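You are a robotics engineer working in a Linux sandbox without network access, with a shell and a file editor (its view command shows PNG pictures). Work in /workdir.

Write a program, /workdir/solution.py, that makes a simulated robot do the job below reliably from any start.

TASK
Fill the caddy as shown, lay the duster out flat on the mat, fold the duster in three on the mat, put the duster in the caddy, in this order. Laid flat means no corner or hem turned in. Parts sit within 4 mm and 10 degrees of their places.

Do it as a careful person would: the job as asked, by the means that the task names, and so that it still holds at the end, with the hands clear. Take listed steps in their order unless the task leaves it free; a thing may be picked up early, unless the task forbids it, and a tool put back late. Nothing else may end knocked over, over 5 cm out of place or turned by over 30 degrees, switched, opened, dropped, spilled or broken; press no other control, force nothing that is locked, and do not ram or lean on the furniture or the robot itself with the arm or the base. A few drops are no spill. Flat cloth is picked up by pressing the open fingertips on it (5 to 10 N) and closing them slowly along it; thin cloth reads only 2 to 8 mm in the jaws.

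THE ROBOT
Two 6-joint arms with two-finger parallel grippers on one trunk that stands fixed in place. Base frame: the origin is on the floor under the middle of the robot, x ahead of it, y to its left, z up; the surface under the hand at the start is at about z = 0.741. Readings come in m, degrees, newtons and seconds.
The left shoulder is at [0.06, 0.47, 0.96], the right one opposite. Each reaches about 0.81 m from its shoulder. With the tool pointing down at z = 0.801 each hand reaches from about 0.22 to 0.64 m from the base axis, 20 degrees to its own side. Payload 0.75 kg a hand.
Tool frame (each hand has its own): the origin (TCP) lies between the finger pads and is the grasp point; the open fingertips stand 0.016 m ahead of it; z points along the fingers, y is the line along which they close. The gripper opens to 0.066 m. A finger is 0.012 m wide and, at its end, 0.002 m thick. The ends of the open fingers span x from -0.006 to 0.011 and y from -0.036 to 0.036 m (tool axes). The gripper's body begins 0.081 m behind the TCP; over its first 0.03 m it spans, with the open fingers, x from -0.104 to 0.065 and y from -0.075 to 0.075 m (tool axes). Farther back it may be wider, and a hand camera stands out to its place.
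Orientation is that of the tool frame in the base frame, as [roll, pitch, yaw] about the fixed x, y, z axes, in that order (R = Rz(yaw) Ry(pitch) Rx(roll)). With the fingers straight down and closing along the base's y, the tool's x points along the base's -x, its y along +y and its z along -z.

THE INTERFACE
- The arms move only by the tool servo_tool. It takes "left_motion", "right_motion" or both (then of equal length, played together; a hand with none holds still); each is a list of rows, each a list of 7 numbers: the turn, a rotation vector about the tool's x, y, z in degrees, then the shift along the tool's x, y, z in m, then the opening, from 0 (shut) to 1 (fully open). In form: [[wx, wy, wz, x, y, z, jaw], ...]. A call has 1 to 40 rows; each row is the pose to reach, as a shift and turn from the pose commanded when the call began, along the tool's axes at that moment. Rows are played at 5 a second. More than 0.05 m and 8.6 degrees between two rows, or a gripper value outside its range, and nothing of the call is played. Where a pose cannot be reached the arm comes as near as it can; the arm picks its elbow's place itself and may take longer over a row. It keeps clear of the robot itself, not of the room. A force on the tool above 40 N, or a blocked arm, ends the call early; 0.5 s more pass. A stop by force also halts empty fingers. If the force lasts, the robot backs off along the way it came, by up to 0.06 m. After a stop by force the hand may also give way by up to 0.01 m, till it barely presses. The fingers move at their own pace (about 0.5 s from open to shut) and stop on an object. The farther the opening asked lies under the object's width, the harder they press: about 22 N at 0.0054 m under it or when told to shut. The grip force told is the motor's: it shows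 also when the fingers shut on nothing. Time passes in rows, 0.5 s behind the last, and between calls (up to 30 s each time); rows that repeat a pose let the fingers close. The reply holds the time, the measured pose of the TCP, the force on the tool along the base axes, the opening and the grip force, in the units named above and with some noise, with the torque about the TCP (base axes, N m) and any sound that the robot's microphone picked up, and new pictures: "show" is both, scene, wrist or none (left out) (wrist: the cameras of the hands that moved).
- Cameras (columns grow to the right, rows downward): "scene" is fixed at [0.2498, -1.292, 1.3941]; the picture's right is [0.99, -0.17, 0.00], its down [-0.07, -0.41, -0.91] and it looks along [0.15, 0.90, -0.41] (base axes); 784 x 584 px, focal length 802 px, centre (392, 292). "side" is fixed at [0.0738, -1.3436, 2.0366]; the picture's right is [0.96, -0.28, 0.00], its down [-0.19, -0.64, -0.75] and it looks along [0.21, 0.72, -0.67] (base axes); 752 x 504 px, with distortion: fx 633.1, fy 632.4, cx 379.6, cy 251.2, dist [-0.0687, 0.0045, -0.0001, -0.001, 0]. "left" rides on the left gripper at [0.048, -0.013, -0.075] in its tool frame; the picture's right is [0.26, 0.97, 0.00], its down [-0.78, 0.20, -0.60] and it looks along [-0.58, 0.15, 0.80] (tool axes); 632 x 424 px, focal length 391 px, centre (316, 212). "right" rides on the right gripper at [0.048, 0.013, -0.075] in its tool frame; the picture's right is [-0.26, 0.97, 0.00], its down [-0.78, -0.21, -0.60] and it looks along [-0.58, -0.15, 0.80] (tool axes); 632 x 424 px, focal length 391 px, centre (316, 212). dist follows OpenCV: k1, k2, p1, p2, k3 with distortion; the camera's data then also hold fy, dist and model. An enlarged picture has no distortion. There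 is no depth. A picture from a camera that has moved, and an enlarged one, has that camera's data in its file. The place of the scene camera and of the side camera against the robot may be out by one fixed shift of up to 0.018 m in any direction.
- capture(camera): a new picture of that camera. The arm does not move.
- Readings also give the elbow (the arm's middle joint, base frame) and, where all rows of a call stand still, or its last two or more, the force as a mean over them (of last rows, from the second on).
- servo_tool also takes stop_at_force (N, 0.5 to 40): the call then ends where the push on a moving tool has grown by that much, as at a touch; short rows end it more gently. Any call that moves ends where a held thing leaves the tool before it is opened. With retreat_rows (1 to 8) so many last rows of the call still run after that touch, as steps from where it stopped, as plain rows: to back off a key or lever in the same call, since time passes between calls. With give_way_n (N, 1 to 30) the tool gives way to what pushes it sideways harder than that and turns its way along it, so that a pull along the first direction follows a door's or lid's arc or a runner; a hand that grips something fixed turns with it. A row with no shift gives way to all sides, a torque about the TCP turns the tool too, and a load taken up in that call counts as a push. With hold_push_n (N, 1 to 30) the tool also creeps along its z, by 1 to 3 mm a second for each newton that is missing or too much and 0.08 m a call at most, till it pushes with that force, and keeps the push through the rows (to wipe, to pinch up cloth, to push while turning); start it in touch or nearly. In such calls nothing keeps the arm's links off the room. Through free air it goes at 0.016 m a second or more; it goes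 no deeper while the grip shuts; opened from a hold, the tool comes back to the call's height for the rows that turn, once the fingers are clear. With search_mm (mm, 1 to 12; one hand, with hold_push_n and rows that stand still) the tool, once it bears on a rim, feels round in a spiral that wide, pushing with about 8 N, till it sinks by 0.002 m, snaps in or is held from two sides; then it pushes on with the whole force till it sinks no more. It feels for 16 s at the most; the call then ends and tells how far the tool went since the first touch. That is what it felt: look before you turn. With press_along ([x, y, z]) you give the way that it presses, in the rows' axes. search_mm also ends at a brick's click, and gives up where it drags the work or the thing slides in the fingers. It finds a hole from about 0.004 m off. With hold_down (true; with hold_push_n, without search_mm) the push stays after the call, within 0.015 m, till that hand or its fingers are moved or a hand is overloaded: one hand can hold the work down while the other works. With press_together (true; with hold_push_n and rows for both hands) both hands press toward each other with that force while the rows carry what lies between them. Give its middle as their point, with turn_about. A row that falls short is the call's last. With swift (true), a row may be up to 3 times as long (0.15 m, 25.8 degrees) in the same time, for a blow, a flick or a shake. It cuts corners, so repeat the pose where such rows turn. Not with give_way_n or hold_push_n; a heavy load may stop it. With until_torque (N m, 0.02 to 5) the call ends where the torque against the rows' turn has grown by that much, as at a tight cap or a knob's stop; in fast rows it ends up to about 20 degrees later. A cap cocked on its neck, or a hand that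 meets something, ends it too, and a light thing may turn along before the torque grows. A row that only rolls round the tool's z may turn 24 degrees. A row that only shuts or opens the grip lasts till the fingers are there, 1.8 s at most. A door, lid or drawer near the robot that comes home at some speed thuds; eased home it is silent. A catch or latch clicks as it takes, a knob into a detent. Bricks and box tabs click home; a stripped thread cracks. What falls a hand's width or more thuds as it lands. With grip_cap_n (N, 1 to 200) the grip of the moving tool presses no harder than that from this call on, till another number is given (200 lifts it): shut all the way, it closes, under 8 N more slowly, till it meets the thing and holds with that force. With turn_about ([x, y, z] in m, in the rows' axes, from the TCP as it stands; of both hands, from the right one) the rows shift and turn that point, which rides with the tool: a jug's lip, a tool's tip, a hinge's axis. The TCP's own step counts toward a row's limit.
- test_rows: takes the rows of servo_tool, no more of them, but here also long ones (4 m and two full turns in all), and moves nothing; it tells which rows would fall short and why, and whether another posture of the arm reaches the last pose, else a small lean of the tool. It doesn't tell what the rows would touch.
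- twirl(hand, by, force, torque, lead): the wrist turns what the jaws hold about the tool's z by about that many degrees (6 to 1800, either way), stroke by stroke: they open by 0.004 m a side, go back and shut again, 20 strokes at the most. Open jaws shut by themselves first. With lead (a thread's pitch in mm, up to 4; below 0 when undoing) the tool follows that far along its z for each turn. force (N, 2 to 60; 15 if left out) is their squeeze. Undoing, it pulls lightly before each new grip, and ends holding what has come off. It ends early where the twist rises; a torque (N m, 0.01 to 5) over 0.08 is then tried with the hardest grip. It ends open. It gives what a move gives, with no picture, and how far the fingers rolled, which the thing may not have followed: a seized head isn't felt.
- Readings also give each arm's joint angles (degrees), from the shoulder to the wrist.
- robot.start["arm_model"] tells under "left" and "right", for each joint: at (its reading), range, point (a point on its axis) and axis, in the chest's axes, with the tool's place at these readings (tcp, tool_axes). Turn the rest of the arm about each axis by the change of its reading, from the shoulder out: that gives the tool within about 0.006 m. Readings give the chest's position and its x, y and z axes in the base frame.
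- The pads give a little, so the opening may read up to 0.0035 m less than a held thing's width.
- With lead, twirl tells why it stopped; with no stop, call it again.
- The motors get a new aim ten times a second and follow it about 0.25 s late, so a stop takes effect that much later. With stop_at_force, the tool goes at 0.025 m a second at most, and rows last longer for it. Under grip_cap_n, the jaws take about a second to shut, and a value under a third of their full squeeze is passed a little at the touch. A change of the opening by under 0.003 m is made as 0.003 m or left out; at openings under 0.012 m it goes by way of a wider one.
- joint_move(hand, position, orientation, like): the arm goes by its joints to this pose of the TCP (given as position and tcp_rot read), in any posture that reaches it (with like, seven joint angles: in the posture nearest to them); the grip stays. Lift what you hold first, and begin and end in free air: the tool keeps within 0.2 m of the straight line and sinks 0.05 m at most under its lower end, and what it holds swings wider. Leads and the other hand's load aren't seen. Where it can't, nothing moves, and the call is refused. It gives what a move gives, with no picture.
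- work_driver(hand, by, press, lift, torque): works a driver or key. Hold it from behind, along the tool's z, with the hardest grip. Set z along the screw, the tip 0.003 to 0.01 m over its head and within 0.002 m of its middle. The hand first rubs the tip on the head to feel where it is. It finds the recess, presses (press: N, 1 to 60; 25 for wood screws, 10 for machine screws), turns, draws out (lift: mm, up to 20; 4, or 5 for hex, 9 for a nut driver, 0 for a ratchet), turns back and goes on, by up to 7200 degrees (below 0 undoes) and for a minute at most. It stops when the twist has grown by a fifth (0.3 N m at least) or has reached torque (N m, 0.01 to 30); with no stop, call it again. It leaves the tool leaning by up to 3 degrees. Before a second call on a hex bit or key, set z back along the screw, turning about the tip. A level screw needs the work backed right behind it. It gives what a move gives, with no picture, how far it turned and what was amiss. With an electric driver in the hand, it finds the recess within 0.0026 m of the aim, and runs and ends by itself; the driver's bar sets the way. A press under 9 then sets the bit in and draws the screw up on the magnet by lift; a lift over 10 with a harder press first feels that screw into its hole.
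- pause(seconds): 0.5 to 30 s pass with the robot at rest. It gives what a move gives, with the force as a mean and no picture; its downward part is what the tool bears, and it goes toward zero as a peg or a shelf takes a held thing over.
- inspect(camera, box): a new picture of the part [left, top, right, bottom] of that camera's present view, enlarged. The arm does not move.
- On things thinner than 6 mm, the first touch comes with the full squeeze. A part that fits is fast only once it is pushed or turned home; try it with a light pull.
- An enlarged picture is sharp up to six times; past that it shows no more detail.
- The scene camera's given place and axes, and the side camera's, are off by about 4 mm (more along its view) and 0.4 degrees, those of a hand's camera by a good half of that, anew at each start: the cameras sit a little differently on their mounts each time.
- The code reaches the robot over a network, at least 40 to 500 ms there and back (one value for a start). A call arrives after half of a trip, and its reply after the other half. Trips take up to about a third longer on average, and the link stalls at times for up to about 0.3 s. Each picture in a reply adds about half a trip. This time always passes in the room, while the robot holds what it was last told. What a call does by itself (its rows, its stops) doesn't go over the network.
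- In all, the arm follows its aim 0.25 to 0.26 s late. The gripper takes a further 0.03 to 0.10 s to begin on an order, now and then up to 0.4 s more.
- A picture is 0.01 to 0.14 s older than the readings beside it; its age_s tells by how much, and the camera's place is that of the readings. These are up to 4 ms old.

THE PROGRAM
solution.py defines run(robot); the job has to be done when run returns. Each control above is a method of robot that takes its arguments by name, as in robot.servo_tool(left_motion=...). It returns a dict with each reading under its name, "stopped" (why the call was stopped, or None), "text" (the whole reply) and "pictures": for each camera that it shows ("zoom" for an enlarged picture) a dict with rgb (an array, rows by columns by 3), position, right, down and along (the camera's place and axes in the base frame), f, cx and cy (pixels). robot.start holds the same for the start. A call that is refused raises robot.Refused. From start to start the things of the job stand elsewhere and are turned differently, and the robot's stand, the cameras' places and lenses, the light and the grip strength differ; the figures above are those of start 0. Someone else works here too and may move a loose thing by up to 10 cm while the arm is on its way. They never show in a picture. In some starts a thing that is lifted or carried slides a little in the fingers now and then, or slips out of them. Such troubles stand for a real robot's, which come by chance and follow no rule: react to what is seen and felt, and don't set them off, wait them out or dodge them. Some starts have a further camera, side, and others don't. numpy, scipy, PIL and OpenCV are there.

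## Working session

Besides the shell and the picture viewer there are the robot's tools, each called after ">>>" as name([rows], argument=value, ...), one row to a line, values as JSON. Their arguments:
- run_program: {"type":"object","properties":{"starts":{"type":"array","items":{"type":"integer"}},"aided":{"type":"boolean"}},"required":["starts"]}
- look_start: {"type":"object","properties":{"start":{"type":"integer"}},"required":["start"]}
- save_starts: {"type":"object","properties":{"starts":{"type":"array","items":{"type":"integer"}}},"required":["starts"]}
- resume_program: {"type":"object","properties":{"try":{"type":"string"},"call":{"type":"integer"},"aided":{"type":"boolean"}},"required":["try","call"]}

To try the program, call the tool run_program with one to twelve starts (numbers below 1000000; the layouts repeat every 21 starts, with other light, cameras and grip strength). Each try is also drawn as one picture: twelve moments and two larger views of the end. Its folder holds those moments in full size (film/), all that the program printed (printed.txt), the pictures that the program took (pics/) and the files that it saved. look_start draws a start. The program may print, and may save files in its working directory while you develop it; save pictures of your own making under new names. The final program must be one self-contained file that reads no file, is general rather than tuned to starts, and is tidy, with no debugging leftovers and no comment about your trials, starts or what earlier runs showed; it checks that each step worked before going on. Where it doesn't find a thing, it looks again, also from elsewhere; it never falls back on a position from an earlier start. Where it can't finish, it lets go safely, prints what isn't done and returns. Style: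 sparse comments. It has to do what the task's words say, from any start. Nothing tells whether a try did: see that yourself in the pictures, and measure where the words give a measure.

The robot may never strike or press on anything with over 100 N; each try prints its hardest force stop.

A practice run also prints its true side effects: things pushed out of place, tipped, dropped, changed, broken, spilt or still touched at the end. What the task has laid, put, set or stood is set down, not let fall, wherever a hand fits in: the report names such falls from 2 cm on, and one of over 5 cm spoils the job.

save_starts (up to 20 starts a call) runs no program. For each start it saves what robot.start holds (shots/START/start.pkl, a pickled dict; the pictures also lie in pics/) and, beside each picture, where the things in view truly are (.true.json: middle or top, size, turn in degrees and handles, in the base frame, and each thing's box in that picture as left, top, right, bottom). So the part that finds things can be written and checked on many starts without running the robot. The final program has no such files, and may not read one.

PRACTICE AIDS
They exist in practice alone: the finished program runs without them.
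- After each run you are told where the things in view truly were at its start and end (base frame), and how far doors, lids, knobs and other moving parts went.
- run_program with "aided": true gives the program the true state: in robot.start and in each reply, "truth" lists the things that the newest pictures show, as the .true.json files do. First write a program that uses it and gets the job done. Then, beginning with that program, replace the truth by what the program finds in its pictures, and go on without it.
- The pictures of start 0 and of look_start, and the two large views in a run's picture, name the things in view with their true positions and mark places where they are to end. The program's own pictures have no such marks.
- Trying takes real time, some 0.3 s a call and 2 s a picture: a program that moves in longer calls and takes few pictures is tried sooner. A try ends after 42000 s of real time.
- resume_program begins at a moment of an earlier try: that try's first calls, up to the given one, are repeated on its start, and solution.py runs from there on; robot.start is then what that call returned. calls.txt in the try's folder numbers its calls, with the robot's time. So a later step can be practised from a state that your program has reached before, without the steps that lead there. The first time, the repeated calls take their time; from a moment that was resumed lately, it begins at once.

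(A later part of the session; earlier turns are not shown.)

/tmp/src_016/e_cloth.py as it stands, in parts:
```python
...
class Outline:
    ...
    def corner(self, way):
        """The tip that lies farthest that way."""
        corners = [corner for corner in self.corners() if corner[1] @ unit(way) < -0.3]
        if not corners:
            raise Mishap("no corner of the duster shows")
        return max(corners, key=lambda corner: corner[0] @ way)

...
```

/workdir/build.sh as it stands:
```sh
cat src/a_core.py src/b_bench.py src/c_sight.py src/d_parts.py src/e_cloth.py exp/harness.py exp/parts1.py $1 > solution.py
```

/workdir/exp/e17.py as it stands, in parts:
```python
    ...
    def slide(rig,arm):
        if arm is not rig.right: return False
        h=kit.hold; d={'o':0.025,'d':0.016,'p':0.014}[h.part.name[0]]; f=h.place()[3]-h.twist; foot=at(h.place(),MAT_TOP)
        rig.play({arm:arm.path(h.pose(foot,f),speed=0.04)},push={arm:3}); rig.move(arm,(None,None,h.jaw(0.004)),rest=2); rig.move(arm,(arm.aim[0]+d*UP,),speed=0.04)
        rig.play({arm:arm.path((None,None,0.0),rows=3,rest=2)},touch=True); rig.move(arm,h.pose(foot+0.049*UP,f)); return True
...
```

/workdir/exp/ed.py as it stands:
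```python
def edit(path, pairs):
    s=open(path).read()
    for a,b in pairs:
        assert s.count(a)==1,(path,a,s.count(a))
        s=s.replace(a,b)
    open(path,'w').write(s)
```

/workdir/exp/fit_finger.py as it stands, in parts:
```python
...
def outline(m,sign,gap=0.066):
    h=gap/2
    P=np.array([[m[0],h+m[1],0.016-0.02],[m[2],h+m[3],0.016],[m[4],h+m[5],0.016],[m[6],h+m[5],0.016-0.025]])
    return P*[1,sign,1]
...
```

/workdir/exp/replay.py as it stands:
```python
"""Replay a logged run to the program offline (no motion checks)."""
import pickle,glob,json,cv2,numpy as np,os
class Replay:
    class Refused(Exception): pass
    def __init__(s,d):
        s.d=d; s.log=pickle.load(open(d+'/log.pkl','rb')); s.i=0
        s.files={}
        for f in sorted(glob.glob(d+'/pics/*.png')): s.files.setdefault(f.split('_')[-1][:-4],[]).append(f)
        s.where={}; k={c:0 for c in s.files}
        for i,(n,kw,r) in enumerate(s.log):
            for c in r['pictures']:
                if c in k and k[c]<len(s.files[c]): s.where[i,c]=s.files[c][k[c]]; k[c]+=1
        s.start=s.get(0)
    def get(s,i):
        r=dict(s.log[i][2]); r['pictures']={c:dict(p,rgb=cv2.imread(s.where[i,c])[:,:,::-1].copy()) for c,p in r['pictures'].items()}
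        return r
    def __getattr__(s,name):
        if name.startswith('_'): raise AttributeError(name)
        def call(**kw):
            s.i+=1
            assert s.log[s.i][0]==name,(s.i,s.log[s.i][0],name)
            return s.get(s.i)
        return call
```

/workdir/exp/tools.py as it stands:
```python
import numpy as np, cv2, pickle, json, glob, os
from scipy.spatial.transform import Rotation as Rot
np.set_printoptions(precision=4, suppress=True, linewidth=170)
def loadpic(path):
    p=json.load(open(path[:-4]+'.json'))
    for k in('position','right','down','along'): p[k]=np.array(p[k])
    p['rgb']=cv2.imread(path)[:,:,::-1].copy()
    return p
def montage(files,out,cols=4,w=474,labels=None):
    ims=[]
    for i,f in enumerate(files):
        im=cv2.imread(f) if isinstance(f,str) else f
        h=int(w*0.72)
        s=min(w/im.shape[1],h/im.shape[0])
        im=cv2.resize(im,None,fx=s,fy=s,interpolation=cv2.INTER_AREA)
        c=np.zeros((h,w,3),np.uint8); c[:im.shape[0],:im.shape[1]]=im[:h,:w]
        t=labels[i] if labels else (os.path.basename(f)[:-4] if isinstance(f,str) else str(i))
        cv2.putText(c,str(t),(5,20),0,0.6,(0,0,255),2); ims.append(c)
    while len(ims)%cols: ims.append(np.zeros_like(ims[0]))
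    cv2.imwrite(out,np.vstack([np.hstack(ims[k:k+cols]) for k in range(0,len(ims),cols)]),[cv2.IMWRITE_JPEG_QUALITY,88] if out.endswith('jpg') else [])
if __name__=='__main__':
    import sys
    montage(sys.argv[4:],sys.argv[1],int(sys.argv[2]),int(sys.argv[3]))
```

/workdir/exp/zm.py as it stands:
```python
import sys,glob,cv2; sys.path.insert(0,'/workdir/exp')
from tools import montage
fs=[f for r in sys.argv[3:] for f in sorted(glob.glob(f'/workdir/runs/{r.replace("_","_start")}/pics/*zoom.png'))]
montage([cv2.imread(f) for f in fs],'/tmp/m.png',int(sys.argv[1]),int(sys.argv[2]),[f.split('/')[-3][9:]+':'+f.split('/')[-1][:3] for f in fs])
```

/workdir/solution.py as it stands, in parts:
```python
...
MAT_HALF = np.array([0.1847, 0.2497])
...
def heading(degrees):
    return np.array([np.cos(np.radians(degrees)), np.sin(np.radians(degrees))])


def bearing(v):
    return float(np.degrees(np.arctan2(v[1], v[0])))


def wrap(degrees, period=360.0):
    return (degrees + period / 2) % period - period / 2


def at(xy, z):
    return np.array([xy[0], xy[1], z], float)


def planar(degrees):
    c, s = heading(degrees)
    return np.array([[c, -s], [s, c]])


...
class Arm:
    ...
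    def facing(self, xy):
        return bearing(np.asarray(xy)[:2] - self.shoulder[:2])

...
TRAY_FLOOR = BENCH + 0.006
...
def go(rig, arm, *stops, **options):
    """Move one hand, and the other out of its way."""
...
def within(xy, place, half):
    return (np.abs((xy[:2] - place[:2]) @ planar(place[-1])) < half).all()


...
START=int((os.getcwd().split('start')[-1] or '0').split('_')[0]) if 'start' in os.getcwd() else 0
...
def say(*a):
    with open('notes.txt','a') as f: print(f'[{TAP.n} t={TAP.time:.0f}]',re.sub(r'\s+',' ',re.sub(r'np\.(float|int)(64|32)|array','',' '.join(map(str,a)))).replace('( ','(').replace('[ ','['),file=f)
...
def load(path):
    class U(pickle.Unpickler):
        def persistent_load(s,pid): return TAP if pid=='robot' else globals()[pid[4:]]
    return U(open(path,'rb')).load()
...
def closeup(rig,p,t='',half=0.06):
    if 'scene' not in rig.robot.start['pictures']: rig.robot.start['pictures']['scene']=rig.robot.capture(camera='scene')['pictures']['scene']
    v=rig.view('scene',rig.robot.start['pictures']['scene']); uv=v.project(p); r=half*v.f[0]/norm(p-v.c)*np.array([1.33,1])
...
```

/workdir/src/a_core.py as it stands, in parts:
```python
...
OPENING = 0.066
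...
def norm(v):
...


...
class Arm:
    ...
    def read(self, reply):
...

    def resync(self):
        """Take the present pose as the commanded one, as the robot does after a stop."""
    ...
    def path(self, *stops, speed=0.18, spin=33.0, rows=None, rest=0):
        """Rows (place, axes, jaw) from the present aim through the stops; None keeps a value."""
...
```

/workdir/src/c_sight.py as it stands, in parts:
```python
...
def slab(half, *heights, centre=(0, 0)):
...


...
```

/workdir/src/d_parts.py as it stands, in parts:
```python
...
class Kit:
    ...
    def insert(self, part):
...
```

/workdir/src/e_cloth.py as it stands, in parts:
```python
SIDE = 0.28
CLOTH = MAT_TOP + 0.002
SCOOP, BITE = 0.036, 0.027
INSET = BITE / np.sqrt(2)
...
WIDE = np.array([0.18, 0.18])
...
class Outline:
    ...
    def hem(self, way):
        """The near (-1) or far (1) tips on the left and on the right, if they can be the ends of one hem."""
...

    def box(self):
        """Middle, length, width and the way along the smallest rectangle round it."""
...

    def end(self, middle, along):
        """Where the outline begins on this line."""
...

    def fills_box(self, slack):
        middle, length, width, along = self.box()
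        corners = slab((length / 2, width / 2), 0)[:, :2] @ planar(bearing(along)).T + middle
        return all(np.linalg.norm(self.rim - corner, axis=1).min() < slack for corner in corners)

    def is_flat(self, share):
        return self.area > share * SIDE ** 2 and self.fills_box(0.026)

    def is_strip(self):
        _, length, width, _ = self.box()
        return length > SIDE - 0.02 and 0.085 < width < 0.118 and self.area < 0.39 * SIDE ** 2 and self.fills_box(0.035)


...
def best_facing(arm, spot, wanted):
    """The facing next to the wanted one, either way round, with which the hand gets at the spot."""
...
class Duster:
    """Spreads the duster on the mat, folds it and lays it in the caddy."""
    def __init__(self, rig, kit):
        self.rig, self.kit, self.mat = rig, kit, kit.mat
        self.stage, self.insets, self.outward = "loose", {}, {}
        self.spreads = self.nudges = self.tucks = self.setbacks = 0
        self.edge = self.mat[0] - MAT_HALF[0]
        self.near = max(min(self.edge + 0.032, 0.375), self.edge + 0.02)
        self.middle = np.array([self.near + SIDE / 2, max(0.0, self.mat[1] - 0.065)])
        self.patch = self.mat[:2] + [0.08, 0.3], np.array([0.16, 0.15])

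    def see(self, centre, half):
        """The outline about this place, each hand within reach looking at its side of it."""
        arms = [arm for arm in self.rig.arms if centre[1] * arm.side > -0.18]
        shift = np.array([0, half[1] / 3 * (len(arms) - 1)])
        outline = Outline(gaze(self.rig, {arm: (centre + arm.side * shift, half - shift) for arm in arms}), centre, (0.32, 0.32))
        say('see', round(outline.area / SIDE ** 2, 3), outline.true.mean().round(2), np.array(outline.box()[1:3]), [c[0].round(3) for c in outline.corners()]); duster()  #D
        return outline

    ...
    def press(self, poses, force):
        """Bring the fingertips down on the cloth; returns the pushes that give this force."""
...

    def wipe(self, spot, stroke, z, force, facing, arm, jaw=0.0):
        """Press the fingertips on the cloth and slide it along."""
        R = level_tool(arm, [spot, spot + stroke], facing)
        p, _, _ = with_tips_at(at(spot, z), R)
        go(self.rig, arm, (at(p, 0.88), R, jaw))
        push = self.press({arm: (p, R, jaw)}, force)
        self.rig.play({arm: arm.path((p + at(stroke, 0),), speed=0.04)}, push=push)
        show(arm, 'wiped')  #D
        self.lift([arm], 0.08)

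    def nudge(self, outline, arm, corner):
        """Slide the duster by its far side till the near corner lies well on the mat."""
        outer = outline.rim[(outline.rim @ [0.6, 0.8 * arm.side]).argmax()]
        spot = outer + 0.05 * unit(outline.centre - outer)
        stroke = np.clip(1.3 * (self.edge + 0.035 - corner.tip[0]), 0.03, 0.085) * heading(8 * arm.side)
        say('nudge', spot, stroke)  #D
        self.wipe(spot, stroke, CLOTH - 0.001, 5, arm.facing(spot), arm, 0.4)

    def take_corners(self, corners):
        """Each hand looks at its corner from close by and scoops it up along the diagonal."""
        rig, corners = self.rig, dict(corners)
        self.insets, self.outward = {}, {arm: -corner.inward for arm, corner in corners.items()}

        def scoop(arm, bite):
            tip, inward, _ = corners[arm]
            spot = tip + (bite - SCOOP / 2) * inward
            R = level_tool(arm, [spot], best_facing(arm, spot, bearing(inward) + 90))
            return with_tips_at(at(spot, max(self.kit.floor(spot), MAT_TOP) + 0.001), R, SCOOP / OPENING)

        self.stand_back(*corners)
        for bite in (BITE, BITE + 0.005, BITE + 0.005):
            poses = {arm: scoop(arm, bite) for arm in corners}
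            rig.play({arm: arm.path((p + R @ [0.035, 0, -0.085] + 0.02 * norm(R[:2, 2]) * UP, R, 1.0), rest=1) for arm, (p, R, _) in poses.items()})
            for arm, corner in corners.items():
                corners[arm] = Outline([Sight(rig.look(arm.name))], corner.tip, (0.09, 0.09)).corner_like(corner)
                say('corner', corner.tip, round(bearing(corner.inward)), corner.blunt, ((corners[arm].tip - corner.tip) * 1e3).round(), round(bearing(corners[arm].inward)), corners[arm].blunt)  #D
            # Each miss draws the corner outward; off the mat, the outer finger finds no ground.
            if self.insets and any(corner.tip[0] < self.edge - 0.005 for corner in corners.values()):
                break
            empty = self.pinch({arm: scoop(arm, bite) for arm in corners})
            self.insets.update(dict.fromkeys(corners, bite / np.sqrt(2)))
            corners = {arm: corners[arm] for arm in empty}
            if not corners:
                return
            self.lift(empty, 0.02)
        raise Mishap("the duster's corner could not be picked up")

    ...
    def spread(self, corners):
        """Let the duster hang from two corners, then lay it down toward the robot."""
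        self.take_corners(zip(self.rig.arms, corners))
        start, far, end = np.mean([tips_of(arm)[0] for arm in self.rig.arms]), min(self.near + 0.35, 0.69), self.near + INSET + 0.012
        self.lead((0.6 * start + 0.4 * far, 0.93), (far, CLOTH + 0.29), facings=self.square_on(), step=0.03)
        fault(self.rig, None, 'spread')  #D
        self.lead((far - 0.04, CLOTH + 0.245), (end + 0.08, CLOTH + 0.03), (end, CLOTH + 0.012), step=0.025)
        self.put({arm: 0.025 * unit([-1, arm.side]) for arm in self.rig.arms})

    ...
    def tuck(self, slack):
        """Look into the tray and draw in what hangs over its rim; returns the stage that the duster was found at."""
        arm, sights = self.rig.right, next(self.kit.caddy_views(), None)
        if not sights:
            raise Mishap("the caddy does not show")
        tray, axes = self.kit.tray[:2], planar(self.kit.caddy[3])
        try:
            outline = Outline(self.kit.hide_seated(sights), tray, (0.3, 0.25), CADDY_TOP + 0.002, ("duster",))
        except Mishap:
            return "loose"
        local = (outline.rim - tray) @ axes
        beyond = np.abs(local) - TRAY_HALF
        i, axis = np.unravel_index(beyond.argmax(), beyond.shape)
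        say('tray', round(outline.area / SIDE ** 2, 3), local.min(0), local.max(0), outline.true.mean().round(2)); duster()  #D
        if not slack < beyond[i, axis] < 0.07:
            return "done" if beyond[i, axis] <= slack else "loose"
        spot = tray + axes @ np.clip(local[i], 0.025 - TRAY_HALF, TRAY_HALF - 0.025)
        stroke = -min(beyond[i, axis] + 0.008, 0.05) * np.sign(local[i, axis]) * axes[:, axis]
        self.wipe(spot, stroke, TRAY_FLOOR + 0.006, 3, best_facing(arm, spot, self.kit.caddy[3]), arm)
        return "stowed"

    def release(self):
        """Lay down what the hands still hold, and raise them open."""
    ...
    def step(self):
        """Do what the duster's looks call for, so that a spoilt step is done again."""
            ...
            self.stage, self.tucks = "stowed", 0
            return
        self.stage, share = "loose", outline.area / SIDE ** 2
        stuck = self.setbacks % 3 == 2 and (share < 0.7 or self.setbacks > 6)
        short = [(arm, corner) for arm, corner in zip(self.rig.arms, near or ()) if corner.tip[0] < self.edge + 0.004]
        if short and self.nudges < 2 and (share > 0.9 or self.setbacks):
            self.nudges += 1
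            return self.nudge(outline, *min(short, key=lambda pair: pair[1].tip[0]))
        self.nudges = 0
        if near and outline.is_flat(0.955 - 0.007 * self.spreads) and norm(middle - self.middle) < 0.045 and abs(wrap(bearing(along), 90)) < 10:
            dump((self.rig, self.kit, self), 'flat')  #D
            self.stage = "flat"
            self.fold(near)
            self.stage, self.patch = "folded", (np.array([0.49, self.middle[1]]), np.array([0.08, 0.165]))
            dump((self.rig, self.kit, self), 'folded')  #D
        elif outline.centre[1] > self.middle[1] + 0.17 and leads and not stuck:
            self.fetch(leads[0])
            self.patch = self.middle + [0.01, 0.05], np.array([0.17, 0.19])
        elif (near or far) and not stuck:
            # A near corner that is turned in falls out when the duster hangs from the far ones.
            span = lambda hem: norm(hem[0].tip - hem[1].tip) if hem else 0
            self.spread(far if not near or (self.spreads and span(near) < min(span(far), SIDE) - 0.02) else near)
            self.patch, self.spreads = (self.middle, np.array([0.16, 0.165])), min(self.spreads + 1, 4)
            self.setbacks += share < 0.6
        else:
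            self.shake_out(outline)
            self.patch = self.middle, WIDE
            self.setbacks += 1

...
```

View /tmp/m.png

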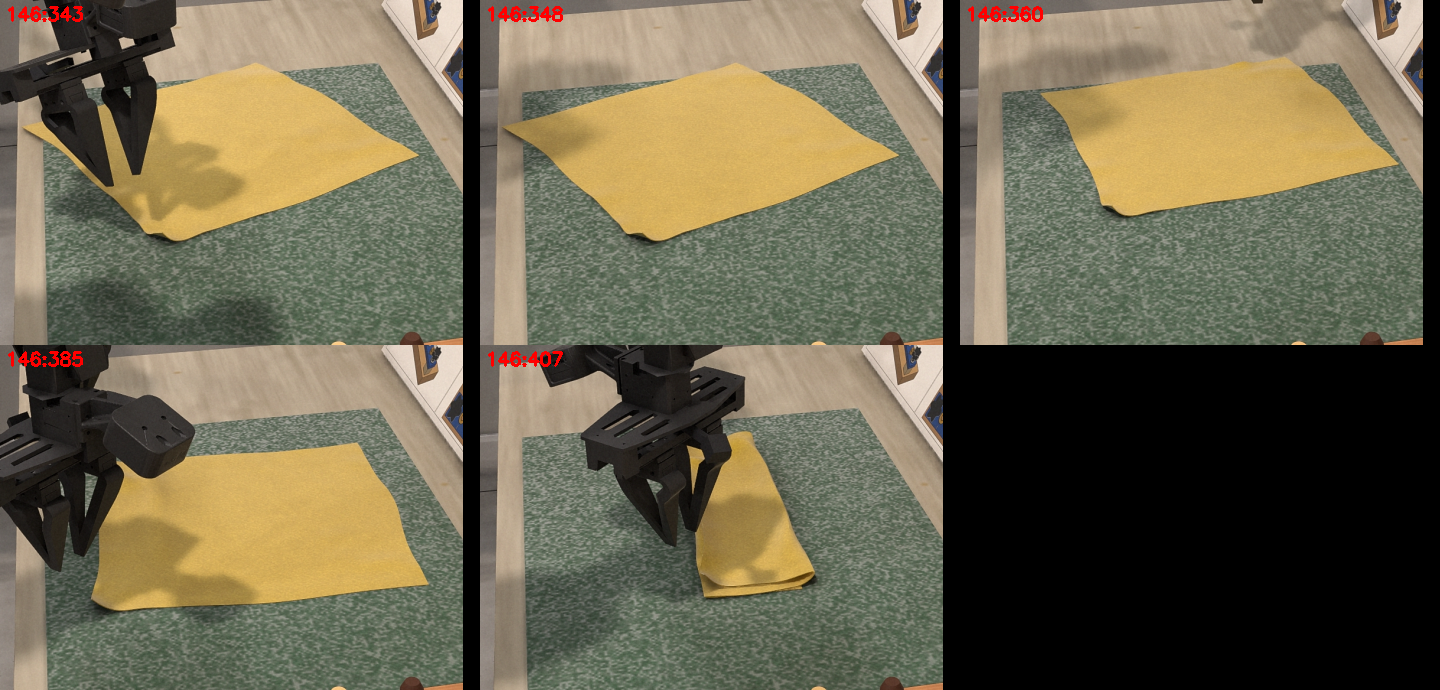

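```bash
cd /workdir && python - <<'EOF'
import sys,glob,cv2; sys.path.insert(0,'exp')
from tools import montage
from replay import Replay
ims=[];lab=[]
fs=sorted(glob.glob('runs/027_start146/pics/*left.png'))[-2:]+sorted(glob.glob('runs/027_start146/pics/*right.png'))[-1:]
for f in fs: ims.append(cv2.imread(f)); lab.append(f[-12:])
for run,i in (('144',306),('143',305),('145',282)):
    r=Replay('runs/022_start'+run); ims.append(cv2.imread([v for k,v in r.where.items() if k[0]==i][0])); lab.append(f'{run}:{i}')
montage(ims,'/tmp/m.png',3,520,lab)
EOF
python - <<'EOF'
import glob,re,ast,numpy as np
for d in sorted(glob.glob('/workdir/runs/0*_*')):
    if int(d.split('/')[-1][:3])<20: continue
    L=open(d+'/notes.txt').read().split('\n')
    for i,l in enumerate(L):
        if 'checkpoint flat' in l:
            m=re.search(r'duster (\[\[.*\]\]) ([\d.]+)',L[i-1])
            if not m: continue
            c=np.array(ast.literal_eval(m[1])); o=np.argsort(c[:,0]); far=c[o[2:]]; far=far[np.argsort(-far[:,1])]; near=c[o[:2]]; near=near[np.argsort(-near[:,1])]
            u=(far[0]-far[1])[:2]; w=np.linalg.norm(u); u/=w; v=np.array([-u[1],u[0]])
            ideal=far[:,:2]+0.28*v
            inw=np.array([-v-u,-v+u])/2**.5
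            print(d[-12:],m[2],'far',round(w*1e3),'in',(((near[:,:2]-ideal)*inw).sum(1)*1e3).round(),'z',((near[:,2]-.744)*1e3).round(),L[i-2].split('see')[1][:6])
EOF
```

```text
020_start127 1.0 far 279 in [-4.  5.] z [ 3. 10.]  0.994
020_start128 1.0 far 279 in [2. 6.] z [ 6. 10.]  0.98 
020_start129 1.0 far 280 in [4. 6.] z [10.  8.]  0.974
020_start132 1.0 far 278 in [5. 4.] z [5. 8.]  0.97 
022_start141 1.0 far 278 in [-3.  5.] z [ 4. 10.]  0.974
022_start142 1.0 far 277 in [-1.  3.] z [4. 7.]  0.973
022_start143 1.0 far 278 in [-2. 11.] z [ 2. 13.]  0.987
022_start144 1.0 far 281 in [24. -2.] z [0. 7.]  0.973
022_start145 1.0 far 281 in [-5.  7.] z [ 4. 10.]  0.996
022_start148 1.0 far 277 in [9. 4.] z [9. 8.]  0.955
022_start149 1.0 far 279 in [5. 5.] z [7. 9.]  0.969
022_start150 1.0 far 277 in [0. 1.] z [4. 8.]  0.972
027_start146 1.0 far 281 in [15.  8.] z [ 0. 12.]  0.976
```

View /tmp/m.png

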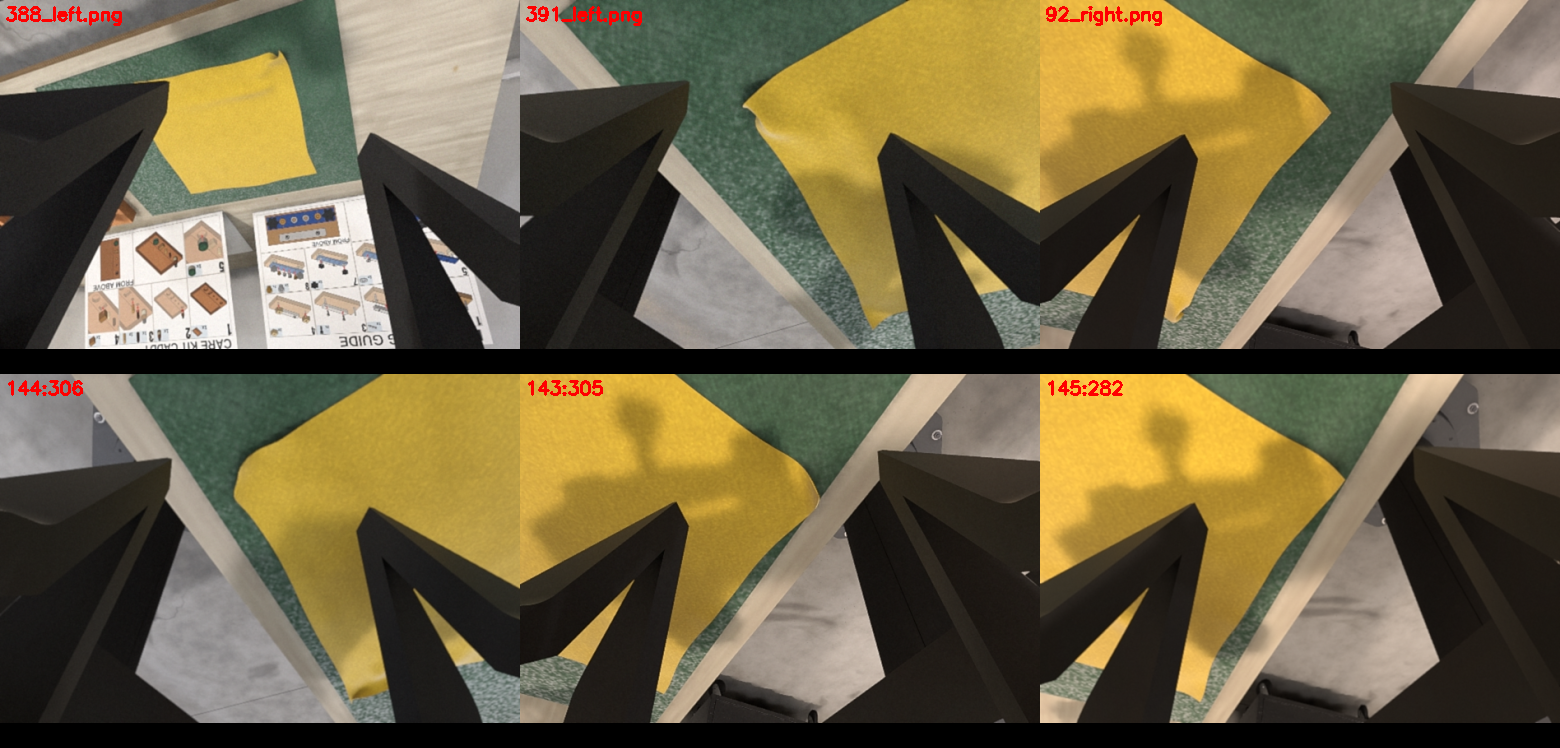

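```bash
cd /workdir && python - <<'EOF'
import sys; sys.path.insert(0,'exp')
from ed import edit
edit('src/e_cloth.py',[
('''    def take_corners(self, corners):''','''    def slide(self, outline):
        """Draw the flat duster toward its place by its leading side; returns False if no hand can."""
        middle, _, _, along = outline.box()
        shift, swing = self.middle - middle, wrap(-bearing(along), 90)
        # It trails like a cart, so a hold to one side of its way turns it as well.
        aside = np.clip(swing / (1 - np.exp(-norm(shift) / 0.24)), -35, 35)
        lead = heading(bearing(shift) - aside)
        spot = outline.end(middle, -lead) - 0.024 * lead
        stroke = self.middle + planar(swing) @ (spot - middle) - spot
        reach = lambda arm, share: norm(spot + share * stroke - arm.shoulder[:2])
        ways = [(share, -reach(arm, 0), arm) for arm, share in product(self.rig.arms, np.linspace(0.3, 1, 15))
                if max(reach(arm, 0), reach(arm, share)) < 0.65]
        if not ways or not within(spot, self.mat, MAT_HALF - 0.008):
            return False
        share, _, arm = max(ways, key=lambda way: way[:2])
        say('slide', arm.name, spot, stroke, share, round(swing), round(aside))  #D
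        self.wipe(arm, spot, share * stroke, CLOTH - 0.001, 5, arm.facing(spot + share * stroke * (reach(arm, share) > reach(arm, 0))))
        self.patch = middle + share * shift, np.array([0.16, 0.165])
        return True

    def take_corners(self, corners):'''),
('def wipe(self, spot, stroke, z, force, facing, arm, jaw=0.0):','def wipe(self, arm, spot, stroke, z, force, facing):'),
('go(self.rig, arm, (at(p, 0.88), R, jaw))\n        push = self.press({arm: (p, R, jaw)}, force)','go(self.rig, arm, (at(p, 0.88), R, 0.0))\n        push = self.press({arm: (p, R, 0.0)}, force)'),
('self.wipe(spot, stroke, CLOTH - 0.001, 5, arm.facing(spot), arm, 0.4)','self.wipe(arm, spot, stroke, CLOTH - 0.001, 5, arm.facing(spot))'),
('self.wipe(spot, stroke, TRAY_FLOOR + 0.006, 3, best_facing(arm, spot, self.kit.caddy[3]), arm)','self.wipe(arm, spot, stroke, TRAY_FLOOR + 0.006, 3, best_facing(arm, spot, self.kit.caddy[3]))'),
('self.spreads = self.nudges = self.tucks','self.spreads = self.slides = self.nudges = self.tucks'),
('''        self.nudges = 0
        if near and outline.is_flat(0.955 - 0.007 * self.spreads) and norm(middle - self.middle) < 0.045 and abs(wrap(bearing(along), 90)) < 10:
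''','''        self.nudges, flat = 0, outline.is_flat(0.955 - 0.007 * self.spreads)
        if flat and near and norm(middle - self.middle) < 0.035 and abs(wrap(bearing(along), 90)) < 8:
'''),
('''        elif outline.centre[1] > self.middle[1] + 0.17 and leads''','''        elif (flat or outline.is_flat(0.93)) and norm(middle - self.middle) >= 0.035 and self.slides < 4 and self.slide(outline):
            self.slides += 1
        elif outline.centre[1] > self.middle[1] + 0.17 and leads'''),
])
EOF
cat > exp/e19.py <<'EOF'
def main(robot):
    import glob
    rig,kit=load(glob.glob(f'/workdir/runs/022_start{START}/ck_filled*')[0]); rig.robot=robot
    D=Duster(rig,kit)
    for _ in range(6):
        try: D.step()
        except Mishap as e: say('MISHAP',e); D.release()
        closeup(rig,at(D.middle,0.745),'view',0.16)
        if D.stage=='folded': break
EOF
sh build.sh exp/e19.py; python -c "import ast;ast.parse(open('solution.py').read())"
```

```text
(no output)
```

>>> resume_program(try="runs/022_start146", call=280, aided=true)

```text
start 146: the program ran to its end; ended at 549 s after 45 calls; force stops 0; side effects: none; picture: runs/028_start146/film.png
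truly, at the start (base frame, m): caddy middle [0.496, -0.414, 0.755], turned -91.0 degrees; beeswax tin middle [0.309, 0.28, 0.757], turned -20.0 degrees; cork rubbing block middle [0.439, 0.361, 0.759], turned -8.0 degrees; pale filler stick middle [0.359, 0.349, 0.765], turned 167.0 degrees; dark filler stick middle [0.442, 0.309, 0.766], turned -122.0 degrees; small oil bottle middle [0.406, 0.236, 0.781], turned -40.0 degrees; duster middle [0.575, 0.289, 0.741], its own corners [[0.43, 0.431, 0.741], [0.43, 0.157, 0.744], [0.712, 0.149, 0.741], [0.712, 0.429, 0.741]], 100% lying open; mat top [0.49, -0.035, 0.743], turned -90.0 degrees; caddy top [0.496, -0.446, 0.746], turned -91.0 degrees
truly, at the end (base frame, m): caddy middle [0.492, -0.42, 0.755], turned -90.0 degrees; beeswax tin middle [0.372, -0.353, 0.771], turned -114.0 degrees; cork rubbing block middle [0.44, -0.352, 0.772], turned -91.0 degrees; pale filler stick middle [0.497, -0.352, 0.779], turned 72.0 degrees; dark filler stick middle [0.546, -0.352, 0.779], turned 173.0 degrees; small oil bottle middle [0.611, -0.352, 0.795], turned -122.0 degrees; duster middle [0.487, 0.004, 0.746], its own corners [[0.458, 0.146, 0.75], [0.45, -0.12, 0.761], [0.537, -0.133, 0.744], [0.527, 0.145, 0.744]], 36% lying open; mat top [0.49, -0.035, 0.743], turned -90.0 degrees; caddy top [0.492, -0.452, 0.746], turned -90.0 degrees; leaflet middle [0.819, 0.17, 0.873], turned -90.0 degrees; leaflet middle [0.806, -0.311, 0.873], turned -86.0 degrees; model slat middle [0.548, -0.55, 0.745], turned 0.0 degrees
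```

```bash
cd /workdir; grep -vE "view (left|right)|carried|view duster" runs/028_start146/notes.txt | cut -c1-150; python exp/zm.py 3 440 028_146
```

```text
[2 t=461] see 0.978 0.91 [0.2898 0.2828] [([0.431, 0.16 ]), ([0.708, 0.154]), ([0.428, 0.43 ])]
[2 t=461]  duster [[0.43, 0.431, 0.741], [0.43, 0.157, 0.744], [0.712, 0.149, 0.741], [0.712, 0.429, 0.741]] 1.0 0.746
[2 t=461] slide left [0.5324 0.1744] [-0.0929 -0.2899] 0.7 0 1
[6 t=476] wiped left p [0.4696 -0.023 0.7614] err [4. 3.4 -0.7] [0.6 -0.4 0.3] F [-12.8 18.2 6.8] gap 0.0 22.1
[12 t=483] see 0.982 1.0 [0.2873 0.2845] [([0.368, -0.043]), ([0.647, -0.03 ]), ([0.625, 0.244]), ([0.353, 0.229])]
[12 t=483]  duster [[0.352, 0.23, 0.741], [0.37, -0.048, 0.744], [0.65, -0.034, 0.744], [0.631, 0.246, 0.741]] 1.0 0.746
[12 t=483] slide right [0.4917 -0.0214] [-0.0316 -0.0957] 1.0 -3 -9
[16 t=496] wiped right p [0.4589 -0.1136 0.7626] err [-0.3 4.5 0.7] [0.2 0. 0.1] F [10.7 10.7 -5.3] gap 0.0 24.6
[21 t=502] see 0.99 1.0 [0.287 0.286] [([0.342, -0.114]), ([0.624, -0.113]), ([0.619, 0.161]), ([0.343, 0.162])]
[21 t=502]  duster [[0.342, 0.162, 0.744], [0.343, -0.117, 0.744], [0.626, -0.117, 0.744], [0.62, 0.163, 0.744]] 1.0 0.747
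[21 t=502] checkpoint flat
[23 t=508] corner [0.3428 0.1622] -44 False [-0. 1.] -44 False
[24 t=508] corner [0.3416 -0.1139] 42 False [3. -1.] 43 False
[29 t=518] pinch [(0.0, 25.5), (0.0016, 25.3)]
[32 t=521] corner [0.3425 0.1634] -44 False [-8. -4.] -45 False
[36 t=530] pinch [(0.0016, 21.8)]
[44 t=548] checkpoint folded
[45 t=548] end
```

View /tmp/m.png

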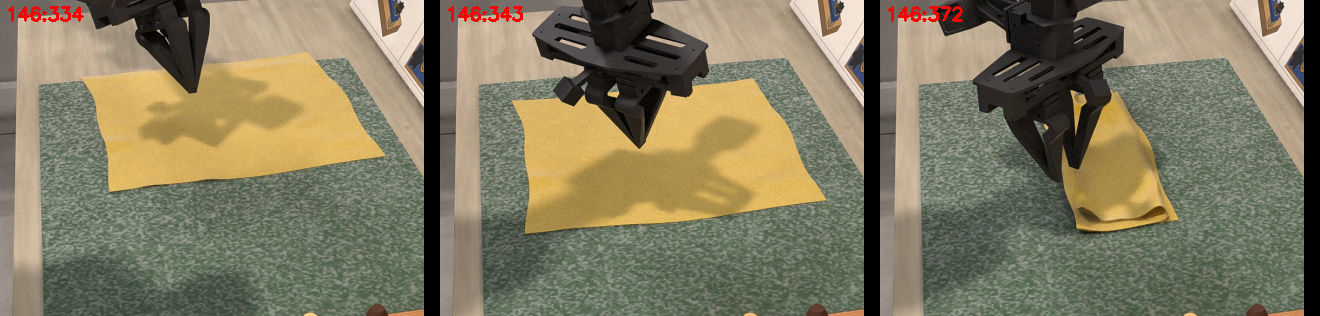

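```bash
cd /workdir && sed -n '328,337p' runs/026_start146/calls.txt; python - <<'EOF'
import sys; sys.path.insert(0,'exp')
from ed import edit
edit('src/e_cloth.py',[
('def take_corners(self, corners):','def take_corners(self, corners, first=BITE):'),
('for bite in (BITE, BITE + 0.005, BITE + 0.005):','for bite in (first, FULL_BITE, FULL_BITE, FULL_BITE):'),
('SCOOP, BITE = 0.036, 0.027','SCOOP, BITE, FULL_BITE = 0.036, 0.027, 0.032'),
('''        self.take_corners(zip(self.rig.arms, corners))
        self.lead((start, CLOTH''','''        self.take_corners(zip(self.rig.arms, corners), FULL_BITE)
        self.lead((start, CLOTH'''),
])
EOF
cat > exp/e20.py <<'EOF'
def main(robot):
    import glob
    rig,kit=load(glob.glob(f'/workdir/runs/022_start{START}/ck_filled*')[0]); rig.robot=robot
    for a in rig.arms: a.read(robot.start); a.resync(); a.jaw=a.gap/OPENING
    D=Duster(rig,kit); D.spreads=1; D.patch=D.middle,WIDE
    for _ in range(4):
        try: D.step()
        except Mishap as e: say('MISHAP',e); D.release()
        closeup(rig,at(D.middle,0.745),'view',0.16)
        if D.stage=='folded': break
EOF
sh build.sh exp/e20.py
```

```text
328 560.7 s servo_tool
329 563.0 s servo_tool
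330 564.6 s servo_tool
331 566.2 s servo_tool
332 566.6 s inspect
333 571.5 s servo_tool
334 572.0 s capture
335 572.7 s capture
336 577.4 s servo_tool
337 577.9 s capture
```

>>> resume_program(try="runs/026_start146", call=331, aided=true)

```text
start 146: the program ran to its end; ended at 734 s after 75 calls; force stops 0; side effects: none; picture: runs/029_start146/film.png
truly, at the start (base frame, m): caddy middle [0.496, -0.414, 0.755], turned -91.0 degrees; beeswax tin middle [0.309, 0.28, 0.757], turned -20.0 degrees; cork rubbing block middle [0.439, 0.361, 0.759], turned -8.0 degrees; pale filler stick middle [0.359, 0.349, 0.765], turned 167.0 degrees; dark filler stick middle [0.442, 0.309, 0.766], turned -122.0 degrees; small oil bottle middle [0.406, 0.236, 0.781], turned -40.0 degrees; duster middle [0.575, 0.289, 0.741], its own corners [[0.43, 0.431, 0.741], [0.43, 0.157, 0.744], [0.712, 0.149, 0.741], [0.712, 0.429, 0.741]], 100% lying open; mat top [0.49, -0.035, 0.743], turned -90.0 degrees; caddy top [0.496, -0.446, 0.746], turned -91.0 degrees
truly, at the end (base frame, m): caddy middle [0.492, -0.42, 0.755], turned -90.0 degrees; beeswax tin middle [0.372, -0.353, 0.771], turned -114.0 degrees; cork rubbing block middle [0.44, -0.352, 0.772], turned -91.0 degrees; pale filler stick middle [0.497, -0.352, 0.779], turned 72.0 degrees; dark filler stick middle [0.546, -0.352, 0.779], turned 173.0 degrees; small oil bottle middle [0.611, -0.352, 0.795], turned -122.0 degrees; duster middle [0.456, 0.022, 0.745], its own corners [[0.396, 0.131, 0.744], [0.343, -0.137, 0.754], [0.615, -0.081, 0.744], [0.55, 0.189, 0.744]], 89% lying open; mat top [0.49, -0.035, 0.743], turned -90.0 degrees; caddy top [0.492, -0.452, 0.746], turned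 -90.0 degrees
```

```bash
cd /workdir; grep -vE "view (left|right)|view duster" runs/029_start146/notes.txt | cut -c1-150; python exp/zm.py 4 400 029_146
```

```text
[3 t=571] see 0.863 1.0 [0.2891 0.2778] [([0.315, -0.145]), ([0.585, -0.145]), ([0.577, 0.13 ]), ([0.367, 0.112])]
[3 t=571]  duster [[0.403, 0.104, 0.744], [0.311, -0.148, 0.755], [0.588, -0.148, 0.744], [0.581, 0.131, 0.744]] 0.91 0.759
[5 t=578] corner [0.3667 0.1122] -42 True [-6. 1.] -40 False
[6 t=578] corner [0.3147 -0.1453] 43 False [-6. 3.] 35 False
[11 t=593] pinch [(0.0019, 28.1), (0.0016, 23.4)]
[12 t=598] carried [(0.0019, ([-24., 13., -7.])), (0.0016, ([-19., -10., -4.]))]
[13 t=603] carried [(0.0019, ([8., -8., -6.])), (0.0014, ([8., 11., -7.]))]
[22 t=615] see 0.808 1.0 [0.2826 0.2701] [([0.33 , -0.108]), ([0.595, -0.066]), ([0.526, 0.2 ]), ([0.352, 0.158])]
[22 t=615]  duster [[0.37, 0.159, 0.746], [0.329, -0.112, 0.751], [0.597, -0.07, 0.744], [0.526, 0.2, 0.744]] 0.85 0.761
[24 t=621] corner [0.3516 0.1578] -70 False [-9. -3.] -60 True
[25 t=621] corner [0.3296 -0.108 ] 45 False [-1. -1.] 44 False
[30 t=636] pinch [(0.0019, 32.8), (0.0016, 25.1)]
[31 t=640] carried [(0.0022, ([-23., 13., -6.])), (0.0016, ([-20., -12., -6.]))]
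[32 t=645] carried [(0.0019, ([9., -9., -6.])), (0.0016, ([7., 9., -6.]))]
[40 t=657] see 0.862 1.0 [0.2861 0.2783] [([0.342, -0.131]), ([0.611, -0.081]), ([0.548, 0.186]), ([0.341, 0.134])]
[40 t=657]  duster [[0.387, 0.137, 0.744], [0.339, -0.135, 0.754], [0.614, -0.084, 0.744], [0.55, 0.186, 0.744]] 0.91 0.759
[42 t=663] corner [0.3412 0.1339] -30 False [-8. -4.] -25 False
[43 t=663] corner [0.3421 -0.1308] 51 False [-0. -4.] 52 False
[48 t=673] pinch [(0.0019, 33.1), (0.0016, 24.5)]
[49 t=677] carried [(0.0019, ([-22., 12., -6.])), (0.0014, ([-19., -12., -5.]))]
[50 t=682] carried [(0.0019, ([7., -8., -7.])), (0.0014, ([7., 8., -7.]))]
[58 t=694] see 0.824 1.0 [0.2878 0.2716] [([0.328, -0.112]), ([0.591, -0.062]), ([0.538, 0.206]), ([0.334, 0.154])]
[58 t=694]  duster [[0.388, 0.156, 0.744], [0.322, -0.109, 0.755], [0.593, -0.066, 0.744], [0.537, 0.207, 0.744]] 0.87 0.759
[60 t=700] corner [0.3337 0.1542] -26 False [-3. -1.] -29 False
[61 t=700] corner [0.3278 -0.1122] 51 False [-9. 9.] 39 False
[68 t=718] pinch [(0.0022, 25.5), (0.0016, 23.5)]
[69 t=722] carried [(0.0022, ([-24., 14., -6.])), (0.0016, ([-21., -12., -5.]))]
[70 t=727] carried [(0.0022, ([9., -9., -7.])), (0.0016, ([8., 9., -6.]))]
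[75 t=734] end
```

View /tmp/m.png

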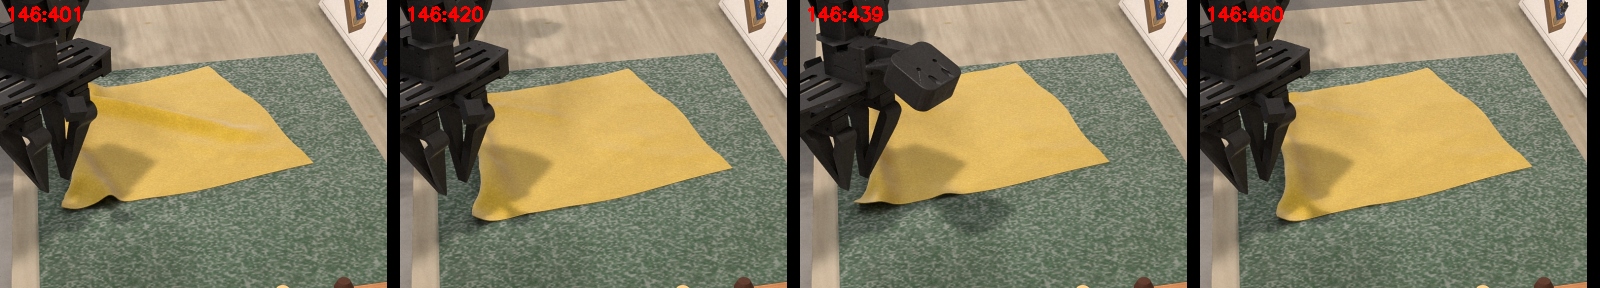

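```bash
cd /workdir && python - <<'EOF'
import sys; sys.path.insert(0,'exp')
from ed import edit
edit('src/e_cloth.py',[
('''    def fills_box(self, slack):
        middle, length, width, along = self.box()
        corners = slab((length / 2, width / 2), 0)[:, :2] @ planar(bearing(along)).T + middle
        return all(np.linalg.norm(self.rim - corner, axis=1).min() < slack for corner in corners)

    def is_flat(self, share):
        return self.area > share * SIDE ** 2 and self.fills_box(0.026)
''','''    def lack(self, way=0):
        """How far the outline stays from the corners of its box: of all, or of the near (-1) or far (1) ones."""
        middle, length, width, along = self.box()
        corners = slab((length / 2, width / 2), 0)[:, :2] @ planar(bearing(along)).T
        return max(np.linalg.norm(self.rim - middle - corner, axis=1).min() for corner in corners if way * corner[0] >= 0)

    def is_flat(self, share, slack=0.026):
        return self.area > share * SIDE ** 2 and self.lack() < slack
'''),
('self.fills_box(0.035)','self.lack() < 0.035'),
('''            span = lambda hem: norm(hem[0].tip - hem[1].tip) if hem else 0
            self.spread(far if not near or (self.spreads and span(near) < min(span(far), SIDE) - 0.02) else near)
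''','''            self.spread(far if far and (not near or (self.spreads and outline.lack(-1) > outline.lack(1) + 0.008)) else near)
'''),
("np.array(outline.box()[1:3]), [c[0]","np.array(outline.box()[1:3]), round(outline.lack(-1) * 1e3), round(outline.lack(1) * 1e3), [c[0]"),
])
EOF
sh build.sh exp/e20.py
```

```text
(no output)
```

>>> resume_program(try="runs/026_start146", call=331, aided=true)

```text
start 146: the program ran to its end; ended at 728 s after 69 calls; force stops 0; side effects: none; picture: runs/030_start146/film.png
truly, at the start (base frame, m): caddy middle [0.496, -0.414, 0.755], turned -91.0 degrees; beeswax tin middle [0.309, 0.28, 0.757], turned -20.0 degrees; cork rubbing block middle [0.439, 0.361, 0.759], turned -8.0 degrees; pale filler stick middle [0.359, 0.349, 0.765], turned 167.0 degrees; dark filler stick middle [0.442, 0.309, 0.766], turned -122.0 degrees; small oil bottle middle [0.406, 0.236, 0.781], turned -40.0 degrees; duster middle [0.575, 0.289, 0.741], its own corners [[0.43, 0.431, 0.741], [0.43, 0.157, 0.744], [0.712, 0.149, 0.741], [0.712, 0.429, 0.741]], 100% lying open; mat top [0.49, -0.035, 0.743], turned -90.0 degrees; caddy top [0.496, -0.446, 0.746], turned -91.0 degrees
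truly, at the end (base frame, m): caddy middle [0.492, -0.42, 0.755], turned -90.0 degrees; beeswax tin middle [0.372, -0.353, 0.771], turned -114.0 degrees; cork rubbing block middle [0.44, -0.352, 0.772], turned -91.0 degrees; pale filler stick middle [0.497, -0.352, 0.779], turned 72.0 degrees; dark filler stick middle [0.546, -0.352, 0.779], turned 173.0 degrees; small oil bottle middle [0.611, -0.352, 0.795], turned -122.0 degrees; duster middle [0.487, -0.02, 0.746], its own corners [[0.441, 0.129, 0.746], [0.429, -0.137, 0.76], [0.511, -0.159, 0.744], [0.52, 0.085, 0.743]], 38% lying open; mat top [0.49, -0.035, 0.743], turned -90.0 degrees; caddy top [0.492, -0.452, 0.746], turned -90.0 degrees; leaflet middle [0.819, 0.17, 0.873], turned -90.0 degrees; leaflet middle [0.806, -0.311, 0.873], turned -86.0 degrees; model slat middle [0.548, -0.55, 0.745], turned 0.0 degrees
```

```bash
cd /workdir; grep -vE "view (left|right)|view duster|carried" runs/030_start146/notes.txt | cut -c1-150; python exp/zm.py 4 400 030_146
```

```text
[3 t=571] see 0.864 1.0 [0.286 0.281] 60 12 [([0.314, -0.145]), ([0.586, -0.144]), ([0.577, 0.13 ]), ([0.368, 0.114])]
[3 t=571]  duster [[0.403, 0.104, 0.744], [0.311, -0.148, 0.755], [0.588, -0.148, 0.744], [0.581, 0.131, 0.744]] 0.91 0.759
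[5 t=578] corner [0.5769 0.1302] -128 False [0. 5.] -128 False
[6 t=578] corner [0.5862 -0.1444] 137 False [0. -1.] 136 False
[13 t=595] pinch [(0.0019, 28.7), (0.0, 26.0)]
[16 t=598] corner [0.5867 -0.1455] 136 False [10. 15.] 136 False
[21 t=618] pinch [(0.0011, 33.5)]
[32 t=641] see 0.85 1.0 [0.2812 0.2722] 48 11 [([0.606, -0.098]), ([0.567, 0.162]), ([0.35 , 0.134]), ([0.352, -0.126])]
[32 t=641]  duster [[0.568, 0.162, 0.746], [0.609, -0.101, 0.744], [0.348, -0.124, 0.756], [0.373, 0.118, 0.758]] 0.88 0.762
[34 t=647] corner [0.5671 0.162 ] -128 False [-2. 3.] -129 False
[35 t=647] corner [0.6064 -0.098 ] 140 False [-0. 0.] 139 False
[40 t=667] pinch [(0.0016, 28.1), (0.0016, 33.3)]
[50 t=690] see 0.971 1.0 [0.289 0.2823] 22 24 [([0.347, 0.138]), ([0.351, -0.133]), ([0.606, -0.142]), ([0.624, 0.103])]
[50 t=690]  duster [[0.345, 0.138, 0.747], [0.351, -0.128, 0.76], [0.609, -0.145, 0.744], [0.599, 0.1, 0.744]] 1.0 0.76
[50 t=690] checkpoint flat
[52 t=696] corner [0.3473 0.1379] -46 False [-2. 0.] -45 False
[53 t=696] corner [0.3514 -0.1332] 47 True [-4. 3.] 44 True
[60 t=708] pinch [(0.0016, 19.3), (0.0016, 23.1)]
[68 t=727] checkpoint folded
[69 t=727] end
```

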